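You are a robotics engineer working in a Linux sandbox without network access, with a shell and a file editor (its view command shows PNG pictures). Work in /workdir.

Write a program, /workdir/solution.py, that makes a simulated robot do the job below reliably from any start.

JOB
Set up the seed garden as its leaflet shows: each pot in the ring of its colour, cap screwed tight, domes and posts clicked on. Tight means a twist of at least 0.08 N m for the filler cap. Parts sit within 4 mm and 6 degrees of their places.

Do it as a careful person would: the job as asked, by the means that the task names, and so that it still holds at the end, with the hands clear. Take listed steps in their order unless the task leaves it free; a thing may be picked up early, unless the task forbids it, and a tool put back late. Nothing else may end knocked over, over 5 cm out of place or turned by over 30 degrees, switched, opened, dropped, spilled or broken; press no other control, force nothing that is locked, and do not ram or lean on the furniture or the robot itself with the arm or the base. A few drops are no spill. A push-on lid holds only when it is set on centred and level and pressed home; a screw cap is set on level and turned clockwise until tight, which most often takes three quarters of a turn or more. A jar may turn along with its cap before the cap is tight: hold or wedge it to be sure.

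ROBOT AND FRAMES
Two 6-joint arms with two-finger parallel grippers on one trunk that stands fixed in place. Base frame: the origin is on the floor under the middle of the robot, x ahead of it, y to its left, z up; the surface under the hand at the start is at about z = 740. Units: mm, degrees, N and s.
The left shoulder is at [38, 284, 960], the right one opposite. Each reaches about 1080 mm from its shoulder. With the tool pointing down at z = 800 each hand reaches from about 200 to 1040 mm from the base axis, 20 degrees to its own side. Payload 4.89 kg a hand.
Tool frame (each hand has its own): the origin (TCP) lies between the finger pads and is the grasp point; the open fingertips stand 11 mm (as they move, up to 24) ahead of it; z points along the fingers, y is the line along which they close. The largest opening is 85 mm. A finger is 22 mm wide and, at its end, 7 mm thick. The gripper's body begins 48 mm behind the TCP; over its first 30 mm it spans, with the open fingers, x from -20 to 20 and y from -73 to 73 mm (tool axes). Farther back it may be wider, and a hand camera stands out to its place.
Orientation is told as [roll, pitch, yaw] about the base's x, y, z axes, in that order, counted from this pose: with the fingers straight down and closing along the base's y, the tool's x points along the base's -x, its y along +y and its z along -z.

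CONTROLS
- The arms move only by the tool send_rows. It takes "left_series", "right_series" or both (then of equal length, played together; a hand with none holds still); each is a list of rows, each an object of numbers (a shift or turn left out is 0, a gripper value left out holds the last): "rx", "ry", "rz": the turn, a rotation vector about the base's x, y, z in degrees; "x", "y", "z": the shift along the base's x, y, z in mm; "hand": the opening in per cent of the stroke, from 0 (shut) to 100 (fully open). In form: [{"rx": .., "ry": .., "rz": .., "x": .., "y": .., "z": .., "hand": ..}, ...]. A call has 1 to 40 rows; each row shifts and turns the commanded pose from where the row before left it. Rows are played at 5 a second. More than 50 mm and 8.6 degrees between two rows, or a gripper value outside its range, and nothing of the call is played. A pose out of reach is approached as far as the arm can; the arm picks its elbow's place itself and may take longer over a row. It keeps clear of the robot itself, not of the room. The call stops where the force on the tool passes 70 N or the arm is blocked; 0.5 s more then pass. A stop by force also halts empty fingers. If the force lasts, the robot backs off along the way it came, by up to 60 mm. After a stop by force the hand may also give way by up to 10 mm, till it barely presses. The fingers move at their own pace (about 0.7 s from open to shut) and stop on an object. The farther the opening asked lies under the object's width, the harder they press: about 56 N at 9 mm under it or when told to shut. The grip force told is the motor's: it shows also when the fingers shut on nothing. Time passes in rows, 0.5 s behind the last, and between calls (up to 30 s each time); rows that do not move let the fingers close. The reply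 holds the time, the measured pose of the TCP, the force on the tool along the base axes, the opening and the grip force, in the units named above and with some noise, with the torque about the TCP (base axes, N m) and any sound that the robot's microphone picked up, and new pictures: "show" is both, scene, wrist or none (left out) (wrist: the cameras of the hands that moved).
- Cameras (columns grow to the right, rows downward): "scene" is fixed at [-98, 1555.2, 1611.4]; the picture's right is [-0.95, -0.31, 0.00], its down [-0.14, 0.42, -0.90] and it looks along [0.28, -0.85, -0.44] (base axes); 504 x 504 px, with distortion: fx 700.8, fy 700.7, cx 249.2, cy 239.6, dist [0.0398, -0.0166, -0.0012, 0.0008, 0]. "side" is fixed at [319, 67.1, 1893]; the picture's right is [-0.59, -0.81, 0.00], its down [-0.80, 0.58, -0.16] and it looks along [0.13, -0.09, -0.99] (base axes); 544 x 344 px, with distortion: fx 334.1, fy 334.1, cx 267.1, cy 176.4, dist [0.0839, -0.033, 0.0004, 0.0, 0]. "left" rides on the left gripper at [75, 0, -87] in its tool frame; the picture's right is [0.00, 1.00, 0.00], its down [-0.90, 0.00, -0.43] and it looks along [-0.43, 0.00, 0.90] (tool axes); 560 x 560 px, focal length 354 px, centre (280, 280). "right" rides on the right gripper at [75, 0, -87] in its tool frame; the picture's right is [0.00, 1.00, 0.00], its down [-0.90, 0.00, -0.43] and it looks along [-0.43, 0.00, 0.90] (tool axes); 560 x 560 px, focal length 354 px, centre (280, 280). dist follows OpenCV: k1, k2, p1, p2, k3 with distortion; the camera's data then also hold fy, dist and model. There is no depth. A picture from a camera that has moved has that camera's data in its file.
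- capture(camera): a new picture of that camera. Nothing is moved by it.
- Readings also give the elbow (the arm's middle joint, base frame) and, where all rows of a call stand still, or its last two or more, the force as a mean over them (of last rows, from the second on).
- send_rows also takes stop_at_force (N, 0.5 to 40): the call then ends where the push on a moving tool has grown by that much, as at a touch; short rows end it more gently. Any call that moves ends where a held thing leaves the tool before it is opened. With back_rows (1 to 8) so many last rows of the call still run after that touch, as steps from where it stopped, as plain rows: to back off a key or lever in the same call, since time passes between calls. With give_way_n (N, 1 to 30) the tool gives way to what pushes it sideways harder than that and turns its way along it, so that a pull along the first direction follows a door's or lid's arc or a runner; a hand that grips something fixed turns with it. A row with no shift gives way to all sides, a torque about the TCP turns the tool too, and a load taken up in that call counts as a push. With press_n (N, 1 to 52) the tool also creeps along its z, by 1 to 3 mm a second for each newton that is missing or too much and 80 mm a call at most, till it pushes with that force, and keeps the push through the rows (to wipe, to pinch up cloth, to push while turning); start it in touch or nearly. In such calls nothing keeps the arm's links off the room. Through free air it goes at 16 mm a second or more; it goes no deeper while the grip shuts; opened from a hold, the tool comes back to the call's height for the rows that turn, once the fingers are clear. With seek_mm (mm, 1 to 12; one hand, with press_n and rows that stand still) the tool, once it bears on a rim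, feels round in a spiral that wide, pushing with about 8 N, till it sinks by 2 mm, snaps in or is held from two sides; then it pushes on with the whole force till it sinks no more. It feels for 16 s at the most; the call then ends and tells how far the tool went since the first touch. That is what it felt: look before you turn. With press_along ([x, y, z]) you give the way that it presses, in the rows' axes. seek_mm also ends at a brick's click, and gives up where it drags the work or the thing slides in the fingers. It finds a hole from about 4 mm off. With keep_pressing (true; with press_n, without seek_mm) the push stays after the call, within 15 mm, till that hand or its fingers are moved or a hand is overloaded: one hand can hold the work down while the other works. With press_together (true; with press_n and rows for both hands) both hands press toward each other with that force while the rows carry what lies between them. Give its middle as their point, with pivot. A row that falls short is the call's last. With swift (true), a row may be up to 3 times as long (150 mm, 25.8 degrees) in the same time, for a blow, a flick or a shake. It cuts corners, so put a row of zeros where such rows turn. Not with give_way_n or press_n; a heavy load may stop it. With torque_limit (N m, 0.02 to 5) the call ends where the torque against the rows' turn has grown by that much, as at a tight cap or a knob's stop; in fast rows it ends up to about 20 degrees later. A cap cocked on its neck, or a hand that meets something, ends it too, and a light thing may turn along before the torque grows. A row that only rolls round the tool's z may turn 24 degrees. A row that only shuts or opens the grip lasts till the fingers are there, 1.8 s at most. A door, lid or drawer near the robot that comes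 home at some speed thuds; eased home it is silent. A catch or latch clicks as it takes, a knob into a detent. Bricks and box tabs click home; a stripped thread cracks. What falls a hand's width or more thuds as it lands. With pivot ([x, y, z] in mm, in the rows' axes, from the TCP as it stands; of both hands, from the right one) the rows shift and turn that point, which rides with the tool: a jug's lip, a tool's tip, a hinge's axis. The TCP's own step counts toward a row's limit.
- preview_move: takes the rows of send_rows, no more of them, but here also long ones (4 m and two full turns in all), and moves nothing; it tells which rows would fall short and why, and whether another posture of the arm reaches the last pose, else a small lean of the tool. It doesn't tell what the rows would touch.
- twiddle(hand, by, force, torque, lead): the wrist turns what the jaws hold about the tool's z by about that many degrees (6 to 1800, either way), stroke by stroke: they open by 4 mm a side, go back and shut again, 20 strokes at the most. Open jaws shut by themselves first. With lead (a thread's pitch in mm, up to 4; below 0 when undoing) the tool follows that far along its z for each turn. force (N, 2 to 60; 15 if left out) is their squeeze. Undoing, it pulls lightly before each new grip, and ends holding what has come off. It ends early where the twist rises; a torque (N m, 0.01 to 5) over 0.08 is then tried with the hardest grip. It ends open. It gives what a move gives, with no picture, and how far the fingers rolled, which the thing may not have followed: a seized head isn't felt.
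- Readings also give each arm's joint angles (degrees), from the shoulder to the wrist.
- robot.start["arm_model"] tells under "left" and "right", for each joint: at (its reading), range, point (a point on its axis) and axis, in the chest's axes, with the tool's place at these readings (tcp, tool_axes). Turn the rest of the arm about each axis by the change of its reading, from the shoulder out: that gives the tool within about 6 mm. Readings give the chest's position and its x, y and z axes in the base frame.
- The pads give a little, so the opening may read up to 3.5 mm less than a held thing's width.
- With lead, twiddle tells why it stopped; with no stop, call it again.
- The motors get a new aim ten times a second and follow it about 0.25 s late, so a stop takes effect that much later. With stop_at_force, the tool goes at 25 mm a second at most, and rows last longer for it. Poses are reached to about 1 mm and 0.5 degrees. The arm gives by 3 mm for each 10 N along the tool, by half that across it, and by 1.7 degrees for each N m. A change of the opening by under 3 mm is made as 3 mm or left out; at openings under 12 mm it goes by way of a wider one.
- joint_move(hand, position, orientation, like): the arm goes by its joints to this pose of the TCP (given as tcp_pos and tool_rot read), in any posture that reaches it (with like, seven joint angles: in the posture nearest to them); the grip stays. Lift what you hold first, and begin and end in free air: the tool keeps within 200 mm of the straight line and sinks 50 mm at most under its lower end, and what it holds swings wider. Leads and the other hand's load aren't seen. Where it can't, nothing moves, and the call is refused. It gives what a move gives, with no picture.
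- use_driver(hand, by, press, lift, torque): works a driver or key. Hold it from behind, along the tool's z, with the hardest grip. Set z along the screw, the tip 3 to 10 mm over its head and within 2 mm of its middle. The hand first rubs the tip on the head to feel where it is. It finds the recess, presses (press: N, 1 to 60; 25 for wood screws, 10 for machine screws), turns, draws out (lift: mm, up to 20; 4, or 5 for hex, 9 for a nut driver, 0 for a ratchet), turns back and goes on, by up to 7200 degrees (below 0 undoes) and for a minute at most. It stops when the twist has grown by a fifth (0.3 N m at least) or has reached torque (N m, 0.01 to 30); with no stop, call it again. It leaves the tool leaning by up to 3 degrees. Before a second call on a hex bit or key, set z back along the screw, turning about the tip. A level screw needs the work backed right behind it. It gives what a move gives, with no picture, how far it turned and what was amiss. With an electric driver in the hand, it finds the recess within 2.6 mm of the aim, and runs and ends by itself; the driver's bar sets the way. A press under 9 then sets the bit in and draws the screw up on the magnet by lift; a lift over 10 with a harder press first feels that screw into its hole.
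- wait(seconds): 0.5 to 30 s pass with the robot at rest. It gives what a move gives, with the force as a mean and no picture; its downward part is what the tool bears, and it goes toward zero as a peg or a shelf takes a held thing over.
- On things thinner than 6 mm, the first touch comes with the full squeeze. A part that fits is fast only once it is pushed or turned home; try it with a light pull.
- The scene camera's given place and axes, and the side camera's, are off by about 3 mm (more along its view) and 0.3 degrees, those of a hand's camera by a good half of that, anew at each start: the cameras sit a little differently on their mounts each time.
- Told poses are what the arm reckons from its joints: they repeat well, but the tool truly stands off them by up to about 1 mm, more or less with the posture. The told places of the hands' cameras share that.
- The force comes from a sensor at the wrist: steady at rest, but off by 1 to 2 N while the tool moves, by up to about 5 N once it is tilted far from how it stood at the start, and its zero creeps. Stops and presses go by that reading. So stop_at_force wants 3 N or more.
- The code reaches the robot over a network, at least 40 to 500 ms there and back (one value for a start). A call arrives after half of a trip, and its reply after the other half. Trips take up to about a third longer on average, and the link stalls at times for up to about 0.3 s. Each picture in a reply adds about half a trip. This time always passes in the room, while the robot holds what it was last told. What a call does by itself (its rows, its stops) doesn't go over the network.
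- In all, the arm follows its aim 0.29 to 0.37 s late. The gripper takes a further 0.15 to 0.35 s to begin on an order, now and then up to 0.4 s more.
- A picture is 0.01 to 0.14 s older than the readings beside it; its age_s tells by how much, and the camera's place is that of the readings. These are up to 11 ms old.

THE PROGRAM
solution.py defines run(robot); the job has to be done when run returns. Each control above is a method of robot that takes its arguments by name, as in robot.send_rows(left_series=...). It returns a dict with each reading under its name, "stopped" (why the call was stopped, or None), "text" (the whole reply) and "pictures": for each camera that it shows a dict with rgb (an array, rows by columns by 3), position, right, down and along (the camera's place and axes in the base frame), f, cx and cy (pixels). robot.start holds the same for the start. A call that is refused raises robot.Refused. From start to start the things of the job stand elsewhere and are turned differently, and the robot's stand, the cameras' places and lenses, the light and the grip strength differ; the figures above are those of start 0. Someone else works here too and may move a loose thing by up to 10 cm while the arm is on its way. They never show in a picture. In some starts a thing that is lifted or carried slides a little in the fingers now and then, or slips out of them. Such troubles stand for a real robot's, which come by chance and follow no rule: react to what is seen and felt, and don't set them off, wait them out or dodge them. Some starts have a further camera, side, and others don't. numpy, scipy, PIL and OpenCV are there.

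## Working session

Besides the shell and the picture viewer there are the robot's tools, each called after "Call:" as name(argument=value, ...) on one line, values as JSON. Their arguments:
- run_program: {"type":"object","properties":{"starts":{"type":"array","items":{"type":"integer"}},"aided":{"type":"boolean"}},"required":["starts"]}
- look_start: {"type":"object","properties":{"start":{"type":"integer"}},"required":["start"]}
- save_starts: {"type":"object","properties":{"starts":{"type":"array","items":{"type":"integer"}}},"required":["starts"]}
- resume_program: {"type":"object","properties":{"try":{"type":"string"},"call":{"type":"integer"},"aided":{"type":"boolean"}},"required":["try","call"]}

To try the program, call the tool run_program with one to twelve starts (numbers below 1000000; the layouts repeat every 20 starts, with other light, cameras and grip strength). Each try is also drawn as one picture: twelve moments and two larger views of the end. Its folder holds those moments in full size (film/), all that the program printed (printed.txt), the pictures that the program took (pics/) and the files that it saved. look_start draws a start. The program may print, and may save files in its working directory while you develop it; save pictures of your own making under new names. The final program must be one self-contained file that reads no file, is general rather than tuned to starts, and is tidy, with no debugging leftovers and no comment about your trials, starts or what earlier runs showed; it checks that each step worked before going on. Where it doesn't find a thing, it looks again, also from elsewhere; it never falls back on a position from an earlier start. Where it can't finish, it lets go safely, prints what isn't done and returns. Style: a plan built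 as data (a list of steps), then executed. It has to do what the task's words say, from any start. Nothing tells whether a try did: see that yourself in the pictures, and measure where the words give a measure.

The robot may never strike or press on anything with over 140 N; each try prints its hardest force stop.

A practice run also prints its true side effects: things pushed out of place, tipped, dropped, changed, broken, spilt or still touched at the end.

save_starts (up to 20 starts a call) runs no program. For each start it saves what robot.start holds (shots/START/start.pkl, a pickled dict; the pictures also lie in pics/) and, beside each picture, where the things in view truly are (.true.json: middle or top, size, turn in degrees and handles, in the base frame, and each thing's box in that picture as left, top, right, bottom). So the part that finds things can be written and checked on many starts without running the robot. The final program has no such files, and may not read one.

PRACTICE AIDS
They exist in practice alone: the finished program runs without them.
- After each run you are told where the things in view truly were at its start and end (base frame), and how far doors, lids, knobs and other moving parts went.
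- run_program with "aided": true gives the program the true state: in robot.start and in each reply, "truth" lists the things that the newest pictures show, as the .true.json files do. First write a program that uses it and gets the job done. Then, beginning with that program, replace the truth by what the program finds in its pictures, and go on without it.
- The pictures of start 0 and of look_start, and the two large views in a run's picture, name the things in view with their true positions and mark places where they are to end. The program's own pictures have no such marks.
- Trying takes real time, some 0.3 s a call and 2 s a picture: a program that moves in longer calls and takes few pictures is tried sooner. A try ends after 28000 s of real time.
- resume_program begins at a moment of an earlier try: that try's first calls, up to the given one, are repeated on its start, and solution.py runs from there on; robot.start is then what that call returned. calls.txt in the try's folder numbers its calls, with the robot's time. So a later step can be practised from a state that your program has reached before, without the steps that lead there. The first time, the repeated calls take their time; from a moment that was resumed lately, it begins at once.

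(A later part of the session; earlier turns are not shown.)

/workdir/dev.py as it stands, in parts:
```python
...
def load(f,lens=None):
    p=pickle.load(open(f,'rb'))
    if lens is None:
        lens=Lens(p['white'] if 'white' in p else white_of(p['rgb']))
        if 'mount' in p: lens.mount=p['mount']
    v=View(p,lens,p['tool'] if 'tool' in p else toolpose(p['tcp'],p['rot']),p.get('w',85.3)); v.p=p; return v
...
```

```bash
cd /workdir && cat src/p1_vision.py
```

```text
"""Sets up the seed garden as its leaflet shows.

Each part is found with a hand's camera by fitting its drawn shape to the edges in the
picture.  It is measured again in the fingers just over its place, set in by feel, and
checked in a new picture before the next step of PLAN begins.
Lengths are in mm, angles in degrees; a pose is a 4 x 4 matrix.
"""
from dataclasses import dataclass, field
from functools import cached_property

import cv2
import numpy as np
from scipy.spatial.transform import Rotation


# ---------------------------------------------------------------------------- poses

def shift(x=0.0, y=0.0, z=0.0):
    pose = np.eye(4)
    pose[:3, 3] = x, y, z
    return pose


def turn(x=0.0, y=0.0, z=0.0):
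    """The turn by a rotation vector."""
    pose = np.eye(4)
    pose[:3, :3] = Rotation.from_rotvec([x, y, z], degrees=True).as_matrix()
    return pose


def inverse(pose):
    return np.linalg.inv(pose)


def carry(pose, points):
    return np.asarray(points, float) @ pose[:3, :3].T + pose[:3, 3]


def origin(pose):
    return pose[:3, 3].copy()


def moved_to(pose, point):
    return shift(*(point - origin(pose))) @ pose


def heading(pose):
    return float(np.degrees(np.arctan2(pose[1, 0], pose[0, 0])))


def lean(pose):
    return float(np.degrees(np.arccos(np.clip(pose[2, 2], -1, 1))))


def turn_between(first, second):
    """The rotation vector, in base axes, that takes the first pose's axes to the second's."""
    return Rotation.from_matrix(second[:3, :3] @ first[:3, :3].T).as_rotvec(degrees=True)


def length(vector):
    return float(np.linalg.norm(vector))


def unit(vectors):
    return vectors / np.maximum(np.linalg.norm(vectors, axis=-1, keepdims=True), 1e-9)


# ---------------------------------------------------------------------------- shapes
# An edge yields sample points with their tangents and the way out of the surface that it
# bounds.  Its cue tells that surface from its surroundings: a colour, "light", "dark" or "any".

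@dataclass
class Rim:
    """A level circle; half is +1 for the arc that faces the eye, -1 for the far one."""
    z: float
    radius: float
    cue: str
    half: int = 0
    centre: tuple = (0, 0)

    def sample(self, eye):
        angle = np.linspace(0, 2 * np.pi, int(np.clip(2.2 * self.radius, 12, 40)), endpoint=False)
        out = np.c_[np.cos(angle), np.sin(angle), 0 * angle]
        points = np.array([*self.centre, self.z]) + self.radius * out
        facing = np.sum(unit(eye - points) * out, axis=1)
        keep = facing * self.half >= (0.08 if self.half > 0 else 0)
        if eye[2] < self.z:
            out = 0.2 * out + [0, 0, -1 if self.half > 0 and self.z < 5 else 1]
        return points[keep], np.cross([0, 0, 1], out)[keep], out[keep]


@dataclass
class Flank:
    """The two outlines of a cone from radius r0 at z0 to radius r1 at z1."""
    z0: float
    r0: float
    z1: float
    r1: float
    cue: str
    centre: tuple = (0, 0)

    def sample(self, eye):
        to_eye = eye[:2] - self.centre
        slope = (self.r1 - self.r0) / (self.z1 - self.z0)
        cosine = (self.r0 + slope * (eye[2] - self.z0)) / max(length(to_eye), 1e-6)
        if abs(cosine) > 0.9:
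            return np.zeros((3, 0, 3))
        z = np.linspace(self.z0, self.z1, int(np.clip((self.z1 - self.z0) / 3, 3, 24)))
        angle = np.arctan2(to_eye[1], to_eye[0]) + np.repeat([1, -1], len(z)) * np.arccos(cosine)
        out = np.c_[np.cos(angle), np.sin(angle), 0 * angle]
        z = np.tile(z, 2)[:, None]
        points = np.array([*self.centre, 0]) + (self.r0 + slope * (z - self.z0)) * out + z * [0, 0, 1]
        return points, slope * out + [0, 0, 1], out


@dataclass
class Frame:
    """The straight sides of a level rectangle, without its round corners."""
    z: float
    half_x: float
    half_y: float
    corner: float
    cue: str
    centre: tuple = (0, 0)

    def sample(self, eye):
        points, outs = [], []
        for out in np.array([[1, 0, 0], [-1, 0, 0], [0, 1, 0], [0, -1, 0]]):
            reach, span = (self.half_x, self.half_y) if out[0] else (self.half_y, self.half_x)
            along = np.linspace(-1, 1, int(np.clip(span / 4, 5, 26)))[:, None] * (span - self.corner)
            points.append(np.array([*self.centre, self.z]) + reach * out + along * np.cross([0, 0, 1], out))
            outs.append(np.tile(out, (len(along), 1)))
        outs = np.concatenate(outs).astype(float)
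        return np.concatenate(points), np.cross([0, 0, 1], outs), outs


@dataclass
class Cone:
    z0: float
    r0: float
    z1: float
    r1: float
    centre: tuple = (0, 0)

    def gap(self, points):
        """How far the points lie outside; below zero inside."""
        z = points[..., 2]
        radius = np.interp(z, [self.z0, self.z1], [self.r0, self.r1])
        aside = np.linalg.norm(points[..., :2] - self.centre, axis=-1) - radius
        return np.maximum(aside, np.maximum(self.z0 - z, z - self.z1))


@dataclass
class Box:
    x: tuple
    y: tuple
    z: tuple

    def gap(self, points):
        low, high = np.sort([self.x, self.y, self.z]).T
        return np.max(np.maximum(low - points, points - high), axis=-1)


@dataclass
class Shape:
    """Edges to look for and solids that hide or hinder, with the origin under the middle."""
    name: str
    height: float
    radius: float
    edges: list
    solids: list
    round: bool = True

    def outline(self, eye):
        parts = [edge.sample(eye) for edge in self.edges]
        cues = np.repeat([edge.cue for edge in self.edges], [len(part[0]) for part in parts])
        return (*(np.concatenate([part[i] for part in parts]) for i in range(3)), cues)


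RING_COLOURS = ("green", "purple", "yellow", "orange")
RINGS = dict(zip(RING_COLOURS, [(-99, -20), (-33, -20), (33, -20), (99, -20)]))
SLEEVE, NECK, HANDLE = (-66, 34), (66, 34), (0, 34)
PEGS = [(157, -20), (-157, -20)]

TANK = Shape("tank", 75, 175, [
    Frame(74.5, 139.6, 59.7, 16, "light"), Frame(74.5, 136.6, 56.7, 14, "dark"),
    Frame(74.5, 139.6, 59.7, 16, "sage"), Frame(2, 140, 60, 16, "sage"),
    Rim(33.3, 17.3, "light", 0, SLEEVE), Rim(33.3, 13.9, "dark", 0, SLEEVE),
    *[Frame(29, 14.5, 14.7, 4, "light", (np.sign(x) * 156, y)) for x, y in PEGS],
    *[Frame(29, 14.5, 14.7, 4, "sage", (np.sign(x) * 156, y)) for x, y in PEGS]],
    [*[Box((-140, 140), (side * 57, side * 60), (0, 75)) for side in (1, -1)],
     *[Box((side * 137, side * 140), (-60, 60), (0, 75)) for side in (1, -1)],
     *[Box((side * 140, side * 171), (-35, -5), (0, 29)) for side in (1, -1)],
     *[Cone(29, 4, 43, 4, peg) for peg in PEGS], Cone(0, 17.3, 23, 17.3, SLEEVE)], round=False)

DECK = Shape("deck", 10.5, 155, [
    *[Rim(10.5, 25.4, colour, 0, ring) for colour, ring in RINGS.items()],
    Frame(10.4, 143.1, 63.1, 18, "light"), Rim(10.5, 7.4, "dark", 0, SLEEVE), Rim(21.5, 10.2, "dark", 0, NECK)],
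    [Box((-143, 143), (-63, 63), (7.5, 10.5)), Box((-136, 136), (-56, 56), (0, 7.5)),
     Box((-28, 28), (27, 41), (10.5, 31)), Cone(10.5, 14, 21.5, 14, NECK)], round=False)

BAR = Shape("lamp bar", 14, 172, [
    Frame(14, 120.1, 10, 2, "sage"), Frame(13.9, 171.1, 20, 10, "light"),
    *[Rim(14, 4.8, "dark", 0, (x, 0)) for x, _ in PEGS]],
    [Box((-171, 171), (-20, 20), (0, 14))], round=False)

FLOAT = Shape("float", 79, 13, [
    Rim(77.3, 5, "red", -1), Flank(69, 5, 76, 5, "red"), Rim(68, 5, "red", 1), Flank(24, 5, 65, 5, "any"),
    Rim(18.5, 13.1, "light"), Flank(3, 13.1, 16, 13.1, "any"), Rim(1, 13.1, "any", 1)],
    [Cone(0, 13, 18.5, 13), Cone(18.5, 5, 79, 5)])

CAP = Shape("cap", 15.5, 17, [
    Rim(14.8, 16.9, "sage", -1), Rim(14.8, 16.9, "light", 1), Rim(0, 16.8, "any", 1)],
    [Cone(0, 17, 15, 17)])

POTS = {colour: Shape(colour + " pot", 59.5, 21, [
    Rim(59, 13.4, "dark"), Rim(59, 17, "light", 1), Rim(53.5, 21, colour, -1), Rim(53.5, 21, "light", 1),
    Flank(44, 21, 52, 21, colour), Flank(3, 13.2, 40, 16.5, colour), Rim(0, 13, colour, 1)],
    [Cone(0, 13, 43, 16.8), Cone(43, 21, 53.5, 21), Cone(53.5, 17, 59, 17)]) for colour in RING_COLOURS}

SPONGE = Shape("sponge", 65.5, 12.5, [
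    Rim(65.2, 12.4, "brown", -1), Rim(65.2, 12.4, "light", 1), Rim(65.4, 2.8, "dark"),
    Flank(3, 9.4, 63, 12.4, "brown"), Rim(0, 9.3, "brown", 1)],
    [Cone(0, 9.3, 65.2, 12.4)])

DOME = Shape("dome", 31, 20.5, [
    Rim(26, 20, "blue", -1), Flank(2, 20.6, 24, 20.5, "blue"), Rim(0.5, 20.7, "blue", 1)],
    [Cone(0, 20.5, 26, 20.3), Cone(26, 20, 30, 8)])

POST = Shape("post", 156, 7.5, [
    Rim(154.4, 3.9, "dark", -1), Flank(142, 3.9, 153, 3.9, "dark"), Rim(140, 3.9, "dark", 1),
    Rim(140, 7.2, "light"), Flank(12, 7.45, 137, 7.45, "any"), Rim(0, 7.45, "any", 1)],
    [Cone(0, 7.5, 140, 7.5), Cone(140, 3.9, 155, 3.9)])


def fingertips(opening):
    """How far the fingertips stand ahead of the TCP."""
    return 24.0 - 13.0 * (max(opening - 10, 0) / 75) ** 2


def gripper(opening):
    """The hand's solids in the tool frame."""
    tip, half = fingertips(opening), opening / 2
    solids = [Box((-30, 30), (-40, 40), (-80, -48)), Cone(-200, 46, -80, 40)]
    for side in (1, -1):
        solids += [Box((-11, 11), (side * half, side * (half + 7)), (tip - 38, tip)),
                   Box((-8, 8), (side * half, side * (half + 13)), (tip - 38, tip - 6)),
                   Box((-18, 18), (side * (half + 1), side * (half + 20)), (-60, tip - 38)),
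                   Box((-14, 14), (side * half, side * (half / 2 + 52)), (-80, tip - 38))]
    return solids


@dataclass(eq=False)
class Thing:
    shape: Shape
    pose: np.ndarray
    score: float = 0.0

    def gap(self, points):
        local = carry(inverse(self.pose), points)
        return np.min([solid.gap(local) for solid in self.shape.solids], axis=0)


# ---------------------------------------------------------------------------- pictures
# Colour: hue, hue tolerance, least saturation, most saturation, least value, most value.
COLOURS = {
    "sage": (143, 24, 0.08, 0.42, 0.12, 2), "red": (1, 9, 0.42, 2, 0.2, 2),
    "green": (121, 14, 0.24, 2, 0.05, 2), "purple": (264, 16, 0.22, 2, 0.05, 2),
    "yellow": (46, 9, 0.36, 2, 0.12, 2), "orange": (19, 11, 0.45, 2, 0.12, 2),
    "brown": (24, 7, 0.3, 0.7, 0.05, 0.62), "blue": (203, 13, 0.11, 0.5, 0.3, 2)}


def white_of(rgb):
    """The camera's colour cast, from the picture's light and nearly grey parts."""
    pixels = rgb[::4, ::4].reshape(-1, 3).astype(float)
    top = pixels.max(axis=1)
    pixels = pixels[(top < 245) & (top > 90) & (np.ptp(pixels, axis=1) < 0.22 * top)]
    if len(pixels) < 200:
        return np.ones(3)
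    pixels = pixels[pixels.sum(axis=1) >= np.median(pixels.sum(axis=1))]
    return np.median(pixels / pixels.mean(axis=1, keepdims=True), axis=0)


def read(image, pixels):
    """The image's values at the pixels, interpolated."""
    flat = np.clip(np.nan_to_num(pixels.reshape(-1, 2)), 0, np.array(image.shape[1::-1]) - 1.001)
    column, row = flat.astype(int).T
    right, down = (flat % 1).T.reshape(2, -1, *[1] * (image.ndim - 2))
    values = ((image[row, column] * (1 - right) + image[row, column + 1] * right) * (1 - down)
              + (image[row + 1, column] * (1 - right) + image[row + 1, column + 1] * right) * down)
    return values.reshape(pixels.shape[:-1] + image.shape[2:])


@dataclass(eq=False)
class Lens:
    """What is learnt about one hand's camera: its colour cast and how it sits on its mount."""
    white: np.ndarray
    mount: np.ndarray = field(default_factory=lambda: np.eye(4))


class View:
    """A picture of a hand's camera, with the hand's pose and opening at that time."""

    def __init__(self, picture, lens, tool, opening):
        self.lens, self.tool, self.opening = lens, tool, opening
        self.told = shift(*picture["position"])
        axes = np.array([picture["right"], picture["down"], picture["along"]], float).T
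        self.told[:3, :3] = Rotation.from_matrix(axes).as_matrix()
        self.focal, self.middle = picture["f"], np.array([picture["cx"], picture["cy"]]) - 0.5
        self.rgb = cv2.GaussianBlur((picture["rgb"] / lens.white / 255).astype(np.float32), (0, 0), 0.7)
        self.maps = {}

    @property
    def pose(self):
        return self.told @ self.lens.mount

    def project(self, points):
        local = carry(inverse(self.pose), points)
        return self.focal * local[..., :2] / np.maximum(local[..., 2:], 1.0) + self.middle

    def project_edges(self, points, tangents, outs):
        """The pixels of edge points, and the edges' outward normals in the picture."""
        pixels = self.project(points)
        normals = unit(self.project(points + 0.05 * tangents) - pixels)[..., ::-1] * [1, -1]
        outward = np.sum(normals * (self.project(points + 0.05 * outs) - pixels), axis=-1, keepdims=True)
        return pixels, np.where(outward < 0, -normals, normals)

    @cached_property
    def free(self):
        """One where the picture shows the room, zero on its border and round the gripper."""
        mask = np.zeros(self.rgb.shape[:2], np.uint8)
        mask[2:-2, 2:-2] = 1
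        for box in gripper(self.opening):
            if isinstance(box, Box):
                corners = [(x, y, z) for x in box.x for y in box.y for z in box.z]
                hull = cv2.convexHull(self.project(carry(self.tool, corners)).astype(np.int32))
                cv2.fillConvexPoly(mask, hull, 0)
        return cv2.erode(mask, np.ones((9, 9), np.uint8)).astype(np.float32)

    def map(self, cue, blur=0.0):
        """How much each pixel is of a colour, or for the other cues its brightness."""
        cue = cue if cue in COLOURS else "light"
        if (cue, blur) not in self.maps:
            if blur:
                image = cv2.GaussianBlur(self.map(cue), (0, 0), blur)
            elif cue == "light":
                image = self.rgb.mean(axis=2)
            else:
                hue, saturation, value = cv2.split(cv2.cvtColor(self.rgb, cv2.COLOR_RGB2HSV))
                middle, tolerance, s_low, s_high, v_low, v_high = COLOURS[cue]
                margins = [(tolerance - np.abs((hue - middle + 180) % 360 - 180)) / 4,
                           (saturation - s_low) / (0.3 * s_low), (s_high - saturation) / 0.1,
                           (value - v_low) / 0.06, (v_high - value) / 0.1]
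                image = np.clip(0.5 + np.min(margins, axis=0), 0, 1).astype(np.float32)
            self.maps[cue, blur] = image
        return self.maps[cue, blur]

    def agreement(self, pixels, normals, cues, reach, blur=0.0):
        """How well the two sides of each edge point bear out its cue, from -1 to 1.

        The edge points run along the first axis."""
        result = np.zeros(pixels.shape[:-1])
        for cue in set(cues):
            chosen = cues == cue
            inside, outside = (read(self.map(cue, blur), pixels[chosen] + side * reach * normals[chosen])
                               for side in (-1, 1))
            step = inside - outside
            if cue not in COLOURS:
                step = step / (0.02 + 0.08 * (inside + outside))
                step = {"light": step, "dark": -step, "any": np.abs(step)}[cue]
            result[chosen] = np.clip(step, -1, 1)
        return result

    def find_edges(self, pixels, normals, cues, reach):
        """For each edge point the offset along its normal to the likeliest edge, and that edge's quality."""
        offsets = np.arange(-reach - 1, reach + 1.01, 0.5)
        line = pixels[:, None] + offsets[:, None] * normals[:, None]
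        sideways = normals[:, None, ::-1] * [1, -1]
        profile = sum(read(self.rgb, line + step * sideways) for step in (-1, 0, 1)) / 3
        slope = np.linalg.norm(profile[:, 2:] - profile[:, :-2], axis=2)
        before, here, after = slope[:, :-2], slope[:, 1:-1], slope[:, 2:]
        offsets, line = offsets[2:-2], line[:, 2:-2]
        quality = np.clip(2 * self.agreement(line, np.broadcast_to(normals[:, None], line.shape), cues, 2.0), 0, 1)
        quality *= np.clip(here / 0.02 - 0.5, 0, 1) * ((here >= before) & (here > after))
        best = np.argmax(quality * np.sqrt(here) * np.exp(-(offsets / reach) ** 2), axis=1)
        pick = np.arange(len(best)), best
        fine = 0.25 * (before - after)[pick] / np.minimum((before - 2 * here + after)[pick], -1e-6)
        return offsets[best] + np.clip(fine, -0.25, 0.25), quality[pick]


# ---------------------------------------------------------------------------- finding and measuring

def visible_outline(shape, pose, view, others):
    """The edge points, in the base frame, that neither the thing itself nor anything else hides."""
    eye = origin(view.pose)
    points, tangents, outs, cues = shape.outline(carry(inverse(pose), eye))
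    points, tangents, outs = carry(pose, points), tangents @ pose[:3, :3].T, outs @ pose[:3, :3].T
    rays = points[:, None] + np.arange(2.5, 190, 2.5)[:, None] * unit(eye - points)[:, None]
    seen = read(view.free, view.project(points)) > 0.99
    seen &= Thing(shape, pose).gap(rays).min(axis=1) > -0.6
    for other in others:
        if length((origin(other.pose) - origin(pose))[:2]) < shape.radius + other.shape.radius + 160:
            seen[seen] &= other.gap(rays[seen]).min(axis=1, initial=1) > -0.3
    return points[seen], tangents[seen], outs[seen], cues[seen]


def rate(shape, pose, views, others=()):
    """The share of the visible outline that the pictures bear out; little outline earns little."""
    found = count = 0
    for view in views:
        points, tangents, outs, cues = visible_outline(shape, pose, view, others)
        if len(points):
            offsets, quality = view.find_edges(*view.project_edges(points, tangents, outs), cues, 2.5)
            found += np.sum(quality * np.exp(-(offsets / 1.3) ** 4))
            count += len(points)
    return float(found / max(count, 20 if shape.round else 70))


def fit(shape, pose, views, slack, others=(), frame=None, reaches=(6, 4, 3, 2, 2), mount_slack=None):
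    """Moves a shape from its guessed pose onto the edges in the pictures.

    slack: how far it may shift and turn along and about the axes of frame (by default the base's
    axes at the shape's origin).  With mount_slack the camera's mount is fitted along with it."""
    frame = shift(*origin(pose)) if frame is None else frame
    scale = np.r_[slack, mount_slack if mount_slack else np.zeros(6)].astype(float)
    guess, lens, mount, change = pose, views[0].lens, views[0].lens.mount, np.zeros(12)
    for reach in reaches:
        rows, misses, weights = [], [], []
        for view in views:
            points, tangents, outs, cues = visible_outline(shape, pose, view, others)
            if not len(points):
                continue
            pixels, normals = view.project_edges(points, tangents, outs)
            offsets, quality = view.find_edges(pixels, normals, cues, reach)
            local = carry(inverse(view.pose), points)
            push = np.c_[normals, -np.sum(normals * local[:, :2], axis=1) / local[:, 2]] * view.focal / local[:, 2:]
            in_frame = push @ view.pose[:3, :3].T @ frame[:3, :3]
            arm = carry(inverse(frame), points)
            rows.append(scale * np.c_[in_frame, np.radians(np.cross(arm, in_frame)),
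                                      -push, -np.radians(np.cross(local, push))])
            misses.append(offsets)
            weights.append(quality)
        if not rows:
            break
        rows, misses, weights = (np.concatenate(part) for part in (rows, misses, weights))
        step = np.zeros(12)
        for tolerance in np.geomspace(reach, max(reach / 5, 0.45), 6):
            weight = weights / (1 + ((misses - rows @ step) / tolerance) ** 2) ** 1.5
            step = np.linalg.solve(rows.T @ (weight[:, None] * rows) + np.eye(12), rows.T @ (weight * misses) - change)
        change += step
        amount = change * scale
        pose = frame @ shift(*amount[:3]) @ turn(*amount[3:6]) @ inverse(frame) @ guess
        if mount_slack:
            lens.mount = mount @ shift(*amount[6:9]) @ turn(*amount[9:])
    return Thing(shape, pose, rate(shape, pose, views, others))


def rough_scores(shape, pose, shifts, view, step):
    """How well the picture suits the shape at pose plus each of the shifts, to within step."""
    eye = origin(view.pose)
    points, tangents, outs, cues = shape.outline(carry(inverse(pose), eye))
    if not shape.round:
        points, tangents, outs, cues = points[::3], tangents[::3], outs[::3], cues[::3]
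    axes, points = pose[:3, :3].T, carry(pose, points)
    _, normals = view.project_edges(points, tangents @ axes, outs @ axes)
    pixels = view.project(points[:, None] + shifts)
    reach = max(1.5, round(0.7 * step * view.focal / length(eye - origin(pose))))
    agreement = view.agreement(pixels, np.broadcast_to(normals[:, None], pixels.shape), cues, reach, reach / 2)
    weights = np.where(cues == "any", 0.6, 1.0)
    return weights @ (np.maximum(agreement, -0.3) * read(view.free, pixels)) / weights.sum()


def square(half, step):
    ticks = np.arange(-half, half + 1e-6, step)
    return np.stack([*np.meshgrid(ticks, ticks), np.zeros((len(ticks),) * 2)], axis=-1).reshape(-1, 3)


LEVEL_SLACK = (8, 8, 0.7, 0, 0, 4)


def search(shape, view, centre, half, others=(), attitude=np.eye(4), turns=(0,), most=6):
    """Things of this shape with their origin at centre's height and within half of it, the best first.

    They are looked for in the attitude turned about the vertical by each of turns."""
    step, tile = (2.5, 20) if shape.round else (9, 72)
    tile = min(tile, step * np.ceil(half / step))
    tiles = int(np.ceil((half - tile) / (2 * tile)))
    shifts, seeds = square(tile, step), []
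    colours = [edge.cue for edge in shape.edges if edge.cue in COLOURS]
    for place in centre + square(2 * tile * tiles, 2 * tile):
        around = view.project(place + square(tile + shape.radius, step) + [0, 0, 0.9 * shape.height * attitude[2, 2]])
        showing = read(view.free, around) * (read(view.map(colours[0], 2), around) if colours else 1)
        if showing.max() > 0.3:
            for angle in turns:
                pose = shift(*place) @ turn(z=angle) @ attitude
                scores = rough_scores(shape, pose, shifts, view, step)
                seeds.append((scores.max(), shift(*shifts[scores.argmax()]) @ pose))
    tried, found = [], []
    for _, pose in sorted(seeds, key=lambda seed: -seed[0]):
        if len(tried) < most and all(length(origin(pose) - origin(other)) > 12
                                     or length(turn_between(pose, other)) > 20 for other in tried):
            tried.append(pose)
            if len(turns) > 1:
                shifts = square(step, step / 3)
                options = [moved_to(turn(z=angle) @ pose, origin(pose)) for angle in np.linspace(-4, 4, 9)]
                scores = np.array([rough_scores(shape, option, shifts, view, 3) for option in options])
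                best = np.unravel_index(scores.argmax(), scores.shape)
                pose = shift(*shifts[best[1]]) @ options[best[0]]
            found.append(fit(shape, pose, [view], LEVEL_SLACK, others, reaches=(4, 3, 2, 2)))
    return sorted(found, key=lambda thing: -thing.score)
```

```bash
cd /workdir && cat solution.py dev.py t1.py grid.py
```

```text
import numpy as np, cv2, pickle
from scipy.spatial.transform import Rotation as Rot
R0=np.diag([-1.,1,-1])
def Rm(r,p,y): return Rot.from_euler('xyz',[r,p,y],degrees=True).as_matrix()
class B:
    def __init__(s,robot): s.r=robot; s.st=robot.start; s.n=0
    def go(s,h,pos,R,still=2,step=45,**k):
        if len(np.shape(R))==1: R=Rm(*R)
        p=np.array(s.st[h+'_tcp_pos']); Rc=Rm(*s.st[h+'_tool_rot'])
        d=np.array(pos)-p; w=Rot.from_matrix(R@Rc.T).as_rotvec(degrees=True)
        n=int(max(np.linalg.norm(d)/step,np.linalg.norm(w)/8))+1
        row=dict(zip(['x','y','z','rx','ry','rz'],map(float,list(d/n)+list(w/n))))
        s.st=s.r.send_rows(**{h+'_series':[row]*n+[{'x':0}]*still},**k)
        if np.linalg.norm(np.array(s.st[h+'_tcp_pos'])-pos)>3: print('short',h,pos,s.st['text'])
    def pic(s,h,name):
        r=s.r.capture(camera=h); p=r['pictures'][h]
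        p['truth']=r['truth'];p['tcp']=s.st[h+'_tcp_pos']; p['rot']=s.st[h+'_tool_rot']; p['hand']=h; p['w']=s.st[h+'_grip_width']
        pickle.dump(p,open(f'{name}.pkl','wb'))
    def look(s,h,tgt,dist,yaw,pitch,name):
        R=Rm(0,0,yaw)@Rm(0,pitch,0); T=R@R0
        a=np.radians(12); d=T@np.array([-np.sin(a),0,np.cos(a)])
        pos=np.array(tgt)-d*dist-T@np.array([75,0,-87])
        s.go(h,pos,R); s.pic(h,name)
def run(robot):
    b=B(robot); L='left'; R='right'
    t=[t for t in robot.start['truth'] if t['name']=='garden tank'][0]; c=np.array(t['centre'],float); Q=Rm(0,0,t['yaw'])
    def at(u,v,z): return np.r_[c[:2],750]+Q@[u,v,z]
    b.go(R,[520,-420,1100],[0,0,0])
    b.look(L,[520,120,750],470,0,8,'high')
    b.look(L,at(-270,-55,0),420,0,8,'lz')
    D=at(-345,-55,10)
    b.look(L,D,330,90,0,'c0');b.look(L,D,300,0,15,'c1');b.look(L,D,330,-90,-20,'c2');b.look(L,D,330,-140,0,'c3')
    b.look(L,at(-228,-55,150),200,-90,-15,'posts')
    b.look(L,at(0,-40,40),340,0,5,'mid')
    b.go(L,[480,450,1080],[0,0,0])
    b.look(R,at(300,-55,0),420,0,8,'rz')
    b.look(R,at(305,-55,50),220,90,0,'rc')
    b.look(R,at(100,-20,50),260,90,-10,'rt')
import pickle,glob,sys,time,os
os.environ['OMP_NUM_THREADS']='1';os.environ['OPENBLAS_NUM_THREADS']='1'
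exec(open('/workdir/src/p1_vision.py').read())
DOWN=np.diag([-1.,1,-1,1])
def toolpose(p,r):
    T=shift(*p); T[:3,:3]=Rotation.from_euler('xyz',r,degrees=True).as_matrix(); return T@DOWN
def load(f,lens=None):
    p=pickle.load(open(f,'rb'))
    if lens is None:
        lens=Lens(p['white'] if 'white' in p else white_of(p['rgb']))
        if 'mount' in p: lens.mount=p['mount']
    v=View(p,lens,p['tool'] if 'tool' in p else toolpose(p['tcp'],p['rot']),p.get('w',85.3)); v.p=p; return v
def overlay(v,things,others=(),size=560,crop=None,pad=25,label=''):
    pts=[];cols=[]
    for t in things:
        P,T,O,cu=visible_outline(t.shape,t.pose,v,[o for o in others if o is not t])
        if len(P)==0: continue
        px,n=v.project_edges(P,T,O); off,q=v.find_edges(px,n,cu,2.5); pts.append(px); cols.append(q*np.exp(-(off/1.3)**4))
    pts=np.concatenate(pts) if pts else np.zeros((0,2)); cols=np.concatenate(cols) if cols else []
    m=np.array([279.5,279.5]);k=size/560
    if crop and len(pts): m=(pts.min(0)+pts.max(0))/2; k=size/((pts.max(0)-pts.min(0)).max()+2*pad)
    M=np.array([[-k,0,size/2+k*m[0]],[0,-k,size/2+k*m[1]]]); src=v.p['rgb'][:,:,::-1].copy()
    e=cv2.morphologyEx(v.free,cv2.MORPH_GRADIENT,np.ones((2,2)))>0; src[e]=(255,255,0)
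    im=cv2.warpAffine(src,M,(size,size),flags=cv2.INTER_CUBIC)
    for q,c in zip(pts@M[:,:2].T+M[:,2],cols): cv2.circle(im,tuple(np.round(q*16).astype(int)),16,(0,255,0) if c>0.5 else (255,0,255),-1,cv2.LINE_AA,4)
    cv2.putText(im,label,(4,16),0,0.5,(0,255,255),1,cv2.LINE_AA)
    return im
def sheet(ims,out,nc=3):
    ims=list(ims)
    while len(ims)%nc: ims.append(np.zeros_like(ims[0]))
    cv2.imwrite(out,np.vstack([np.hstack(ims[i:i+nc]) for i in range(0,len(ims),nc)]))
def fmt(t): return f'({t.pose[0,3]:.1f},{t.pose[1,3]:.1f},{t.pose[2,3]:.1f},{heading(t.pose):.1f}) {t.score:.2f}'
from dev import *
for d in sorted(glob.glob('runs/006_*')):
    v=load(d+'/high.pkl'); tr={t['name']:t['centre'] for t in v.p['truth']}; print('==',d,tr['garden tank'])
    def S(shape,v,c,half,n=2,**k):
        t0=time.time(); f=search(shape,v,np.array(c,float),half,**k); print(f'  {shape.name:10s} {time.time()-t0:.1f}s',[round(t.score,2) for t in f],*[fmt(t) for t in f[:n]]); return f
    A=np.arange(0,360,5)
    tank=S(TANK,v,[560,100,750],300,turns=A,n=1)[0]; c=origin(tank.pose)
    lz=load(d+'/lz.pkl',v.lens); po=load(d+'/posts.pkl',v.lens); mid=load(d+'/mid.pkl',v.lens)
    deck=S(DECK,lz,c+[-50,300,0],200,turns=A,n=1)[0]
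    S(BAR,mid,c+[-100,0,0],200,turns=A[:36],n=1)
    for sh in(FLOAT,CAP): S(sh,lz,c+[-50,250,0],220,n=1)
    S(POST,lz,c+[-50,250,0],220); S(POST,po,c+[-50,250,0],220)
    rz=load(d+'/rz.pkl')
    for sh in POTS.values(): S(sh,rz,c+[-50,-250,0],220,n=0)
    S(SPONGE,rz,c+[-50,-250,0],220,n=0,most=9);S(DOME,rz,c+[-50,-250,0],220,n=0,most=9)
import pickle,sys,cv2,numpy as np,os
out=sys.argv[1]; sc=float(sys.argv[2]); nc=int(sys.argv[3]); ims=[]
for f in sys.argv[4:]:
    im=pickle.load(open(f,'rb'))['rgb'][::-1,::-1,::-1] if f.endswith('pkl') else cv2.imread(f)
    if not f.endswith('pkl') and ('left' in f or 'right' in f): im=im[::-1,::-1]
    im=cv2.resize(np.ascontiguousarray(im),(int(560*sc),int(560*sc*im.shape[0]/im.shape[1])),interpolation=cv2.INTER_CUBIC)
    im=cv2.copyMakeBorder(im,0,int(560*sc)-im.shape[0],0,0,0)
    cv2.putText(im,os.path.basename(f)[:-4],(5,20),0,0.6,(0,255,255),2); ims.append(im)
while len(ims)%nc: ims.append(np.zeros_like(ims[0]))
cv2.imwrite(out,np.vstack([np.hstack(ims[i:i+nc]) for i in range(0,len(ims),nc)]))
```

View /workdir/start0/pics/000_scene.png

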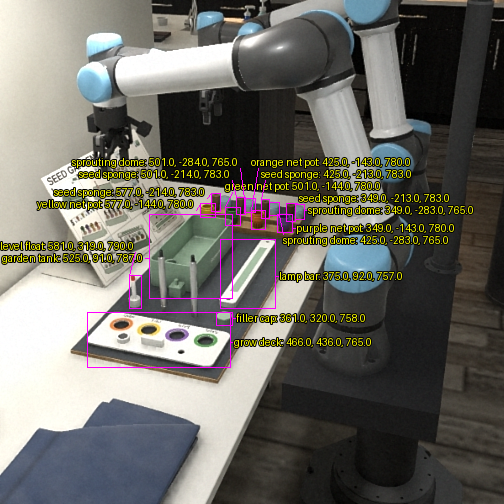

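```bash
cd /workdir && python3 grid.py v/a.png 0.9 3 runs/006_start21/{high,lz,mid,rz,rc,posts}.pkl && cat cs.py && ls runs/006_start21 runs/006_start21/film | head -60; cat runs/006_start21/calls.txt | head
```

```text
from m0 import *
import glob
def wb(rgb):
    f=rgb.reshape(-1,3).astype(float); mx=f.max(1); mn=f.min(1)
    ok=(mx<245)&(mx>110)&(mx-mn<0.22*mx); f=f[ok]; f=f[f.sum(1)>=np.percentile(f.sum(1),50)]
    return np.median(f/f.mean(1,keepdims=True),0)
st={}
for d in sorted(glob.glob('runs/006_*')):
    W={}
    for n in ['high','lz','c0','c2','posts','mid','rz','rc','rt']:
        c=Cam(f'{d}/{n}.pkl'); w=wb(c.p['rgb']); W.setdefault(c.hand,[]).append(w)
        t=[t for t in c.p['truth'] if t['name']=='garden tank'][0]; dk=[t for t in c.p['truth'] if t['name']=='grow deck'][0]; pp=[t for t in c.p['truth'] if t['name']=='purple net pot'][0]
        yaw=np.degrees(np.arctan2(dk['centre'][1]-pp['centre'][1],dk['centre'][0]-pp['centre'][0])-np.arctan2(579,117))-90.33
        Q=Rot.from_euler('z',yaw,degrees=True).as_matrix(); o=np.r_[t['centre'][:2],750]
        img=c.img/W[c.hand][0]
        def add(k,pts):
            uv=c.proj(o+np.array(pts,float)@Q.T); uv=uv[free(c,uv)]
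            if len(uv):
                col=np.stack([map_coordinates(img[...,i],[uv[:,1],uv[:,0]],order=1) for i in range(3)],-1); st.setdefault(k,[]).extend(col)
        ring=lambda u,v,z,r:[(u+r*np.cos(a),v+r*np.sin(a),z) for a in np.arange(8)*np.pi/4]
        add('mat',[(u,-100,0) for u in(-100,0,100)]+[(400,-90,0),(-190,-100,0)])
        add('table',[(-480,0,-10),(-300,150,-10),(300,150,-10)])
        if n in('high','mid'): add('tank',[(u,v,3) for u in(-30,30,90) for v in(-10,20)]+[(0,57,40),(60,57,60)])
        add('strip',[(u,-150,14) for u in(-100,0,100)]); add('barwhite',[(u,-150,14) for u in(-135,135)])
        if n in('lz','c0','c2','posts'):
            add('cap',ring(-228,-163,15.5,8)); add('red',[(-228,57,76)])
            for k,v in(('green',-156),('purple',-90),('yellow',-24),('orange',42)): add('ring '+k,ring(-325,v,10.5,21.5))
            add('deck',[(-385,v,10.5) for v in(-170,-100,60)])
        if n in('rz','rc'):
            for k,v in(('purple',-174.5),('orange',-98.5),('green',-22.5),('yellow',53.5)):
                add('pot '+k,ring(235,v,59.5,15)); add('in '+k,ring(235,v,59,6)); add('sponge',ring(305,v,65.5,7)); add('dome',ring(375,v,29,10)); add('wood',[(305,v+38 if v<50 else 15,22)])
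    print(d[-2:],{h:(np.round(np.mean(w,0),3).tolist(),np.round(np.std(w,0).max(),3)) for h,w in W.items()})
for k,v in st.items():
    hsv=cv2.cvtColor((np.array(v,np.float32)/255)[None],cv2.COLOR_RGB2HSV)[0]; h=hsv[:,0]
    if k=='red': h=(h+180)%360-180
    print(f'{k:12s}',len(v),'H',np.percentile(h,[3,50,97]).round(),'S',np.percentile(hsv[:,1],[3,50,97]).round(2),'V',np.percentile(hsv[:,2],[3,50,97]).round(2))
runs/006_start21:
c0.pkl
c1.pkl
c2.pkl
c3.pkl
calls.txt
film
film.png
high.pkl
lz.pkl
mid.pkl
pics
posts.pkl
printed.txt
rc.pkl
rt.pkl
rz.pkl
solution.py

runs/006_start21/film:
00_0s.png
01_7s.png
02_7s.png
03_16s.png
04_23s.png
05_23s.png
06_31s.png
07_31s.png
08_37s.png
09_43s.png
10_43s.png
11_44s.png
1 2.3 s send_rows
2 4.5 s send_rows
3 4.7 s capture
4 7.2 s send_rows
5 7.5 s capture
6 11.5 s send_rows
7 11.7 s capture
8 15.6 s send_rows
9 16.0 s capture
10 19.9 s send_rows
```

View /workdir/v/a.png

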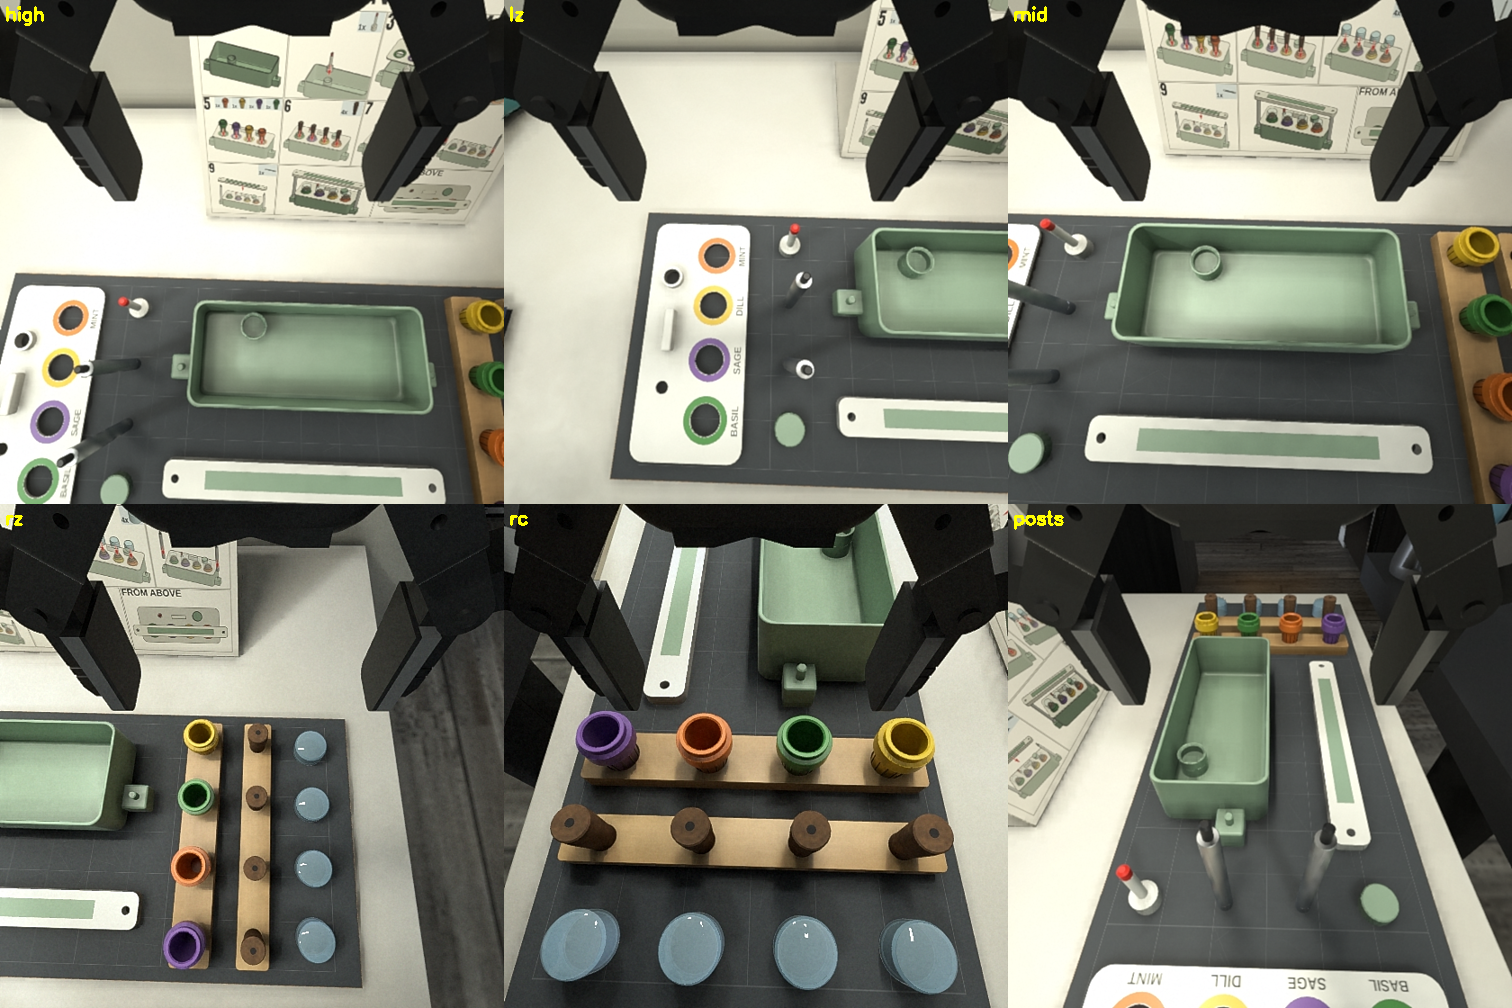

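```bash
cd /workdir && df -h . | tail -1; ls runs/006_start21/pics | head -8; python3 - <<'E'
import pickle
s=pickle.load(open('shots/0/start.pkl','rb'))
print([k for k in s]); print(s['text'][:600]); print(s['pictures']['left'].keys())
import json
for t in json.load(open('shots/0/pics/000_scene.true.json')) if True else []: print(t)
E
ls shots/0 shots/0/pics; cat runs/006_start21/printed.txt | head -20
```

```text
/dev/vda        252G  1.7G   80G   3% /
000_left.json
000_left.png
000_right.json
000_right.png
000_scene.json
000_scene.png
000_side.json
000_side.png
['stopped', 'text', 'time_s', 'left_tcp_pos', 'left_tool_rot', 'left_force', 'left_wrist_torque', 'left_grip_width', 'left_grasp_force', 'left_joint angles', 'left_elbow', 'right_tcp_pos', 'right_tool_rot', 'right_force', 'right_wrist_torque', 'right_grip_width', 'right_grasp_force', 'right_joint angles', 'right_elbow', 'chest position', 'chest axes', 'pictures', 'arm_model']
time_s: 0.0
left_tcp_pos: [674.4, 185.2, 1034.0]
left_tool_rot: [0.0, 0.0, 0.0]
left_force: [0.0, 0.0, 0.0]
left_wrist_torque: [0.0, 0.0, 0.0]
left_grip_width: 85.3
left_grasp_force: 0.0
left_joint angles: [9.2, 22.1, 0.0, 79.4, 101.5, 90.0, 9.2]
left_elbow: [216.0, 388.0, 1353.9]
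right_tcp_pos: [641.6, -370.4, 1002.2]
right_tool_rot: [0.1, 0.1, 0.1]
right_force: [0.0, 0.0, 0.0]
right_wrist_torque: [0.0, 0.0, 0.0]
right_grip_width: 85.3
right_grasp_force: 0.1
right_joint angles: [-8.5, 13.4, 0.0, 95.9, 109.1, 89.9, -8.6]
right_elbow: [158.0, -427.8, 1373.1]
chest position: [-0.1, 0.0, 960.1]
c
dict_keys(['position', 'right', 'down', 'along', 'f', 'cx', 'cy', 'age_s', 'rgb'])
time_s
things
shots/0:
pics
start.pkl

shots/0/pics:
000_left.json
000_left.png
000_left.true.json
000_right.json
000_right.png
000_right.true.json
000_scene.json
000_scene.png
000_scene.true.json
000_side.json
000_side.png
000_side.true.json
```

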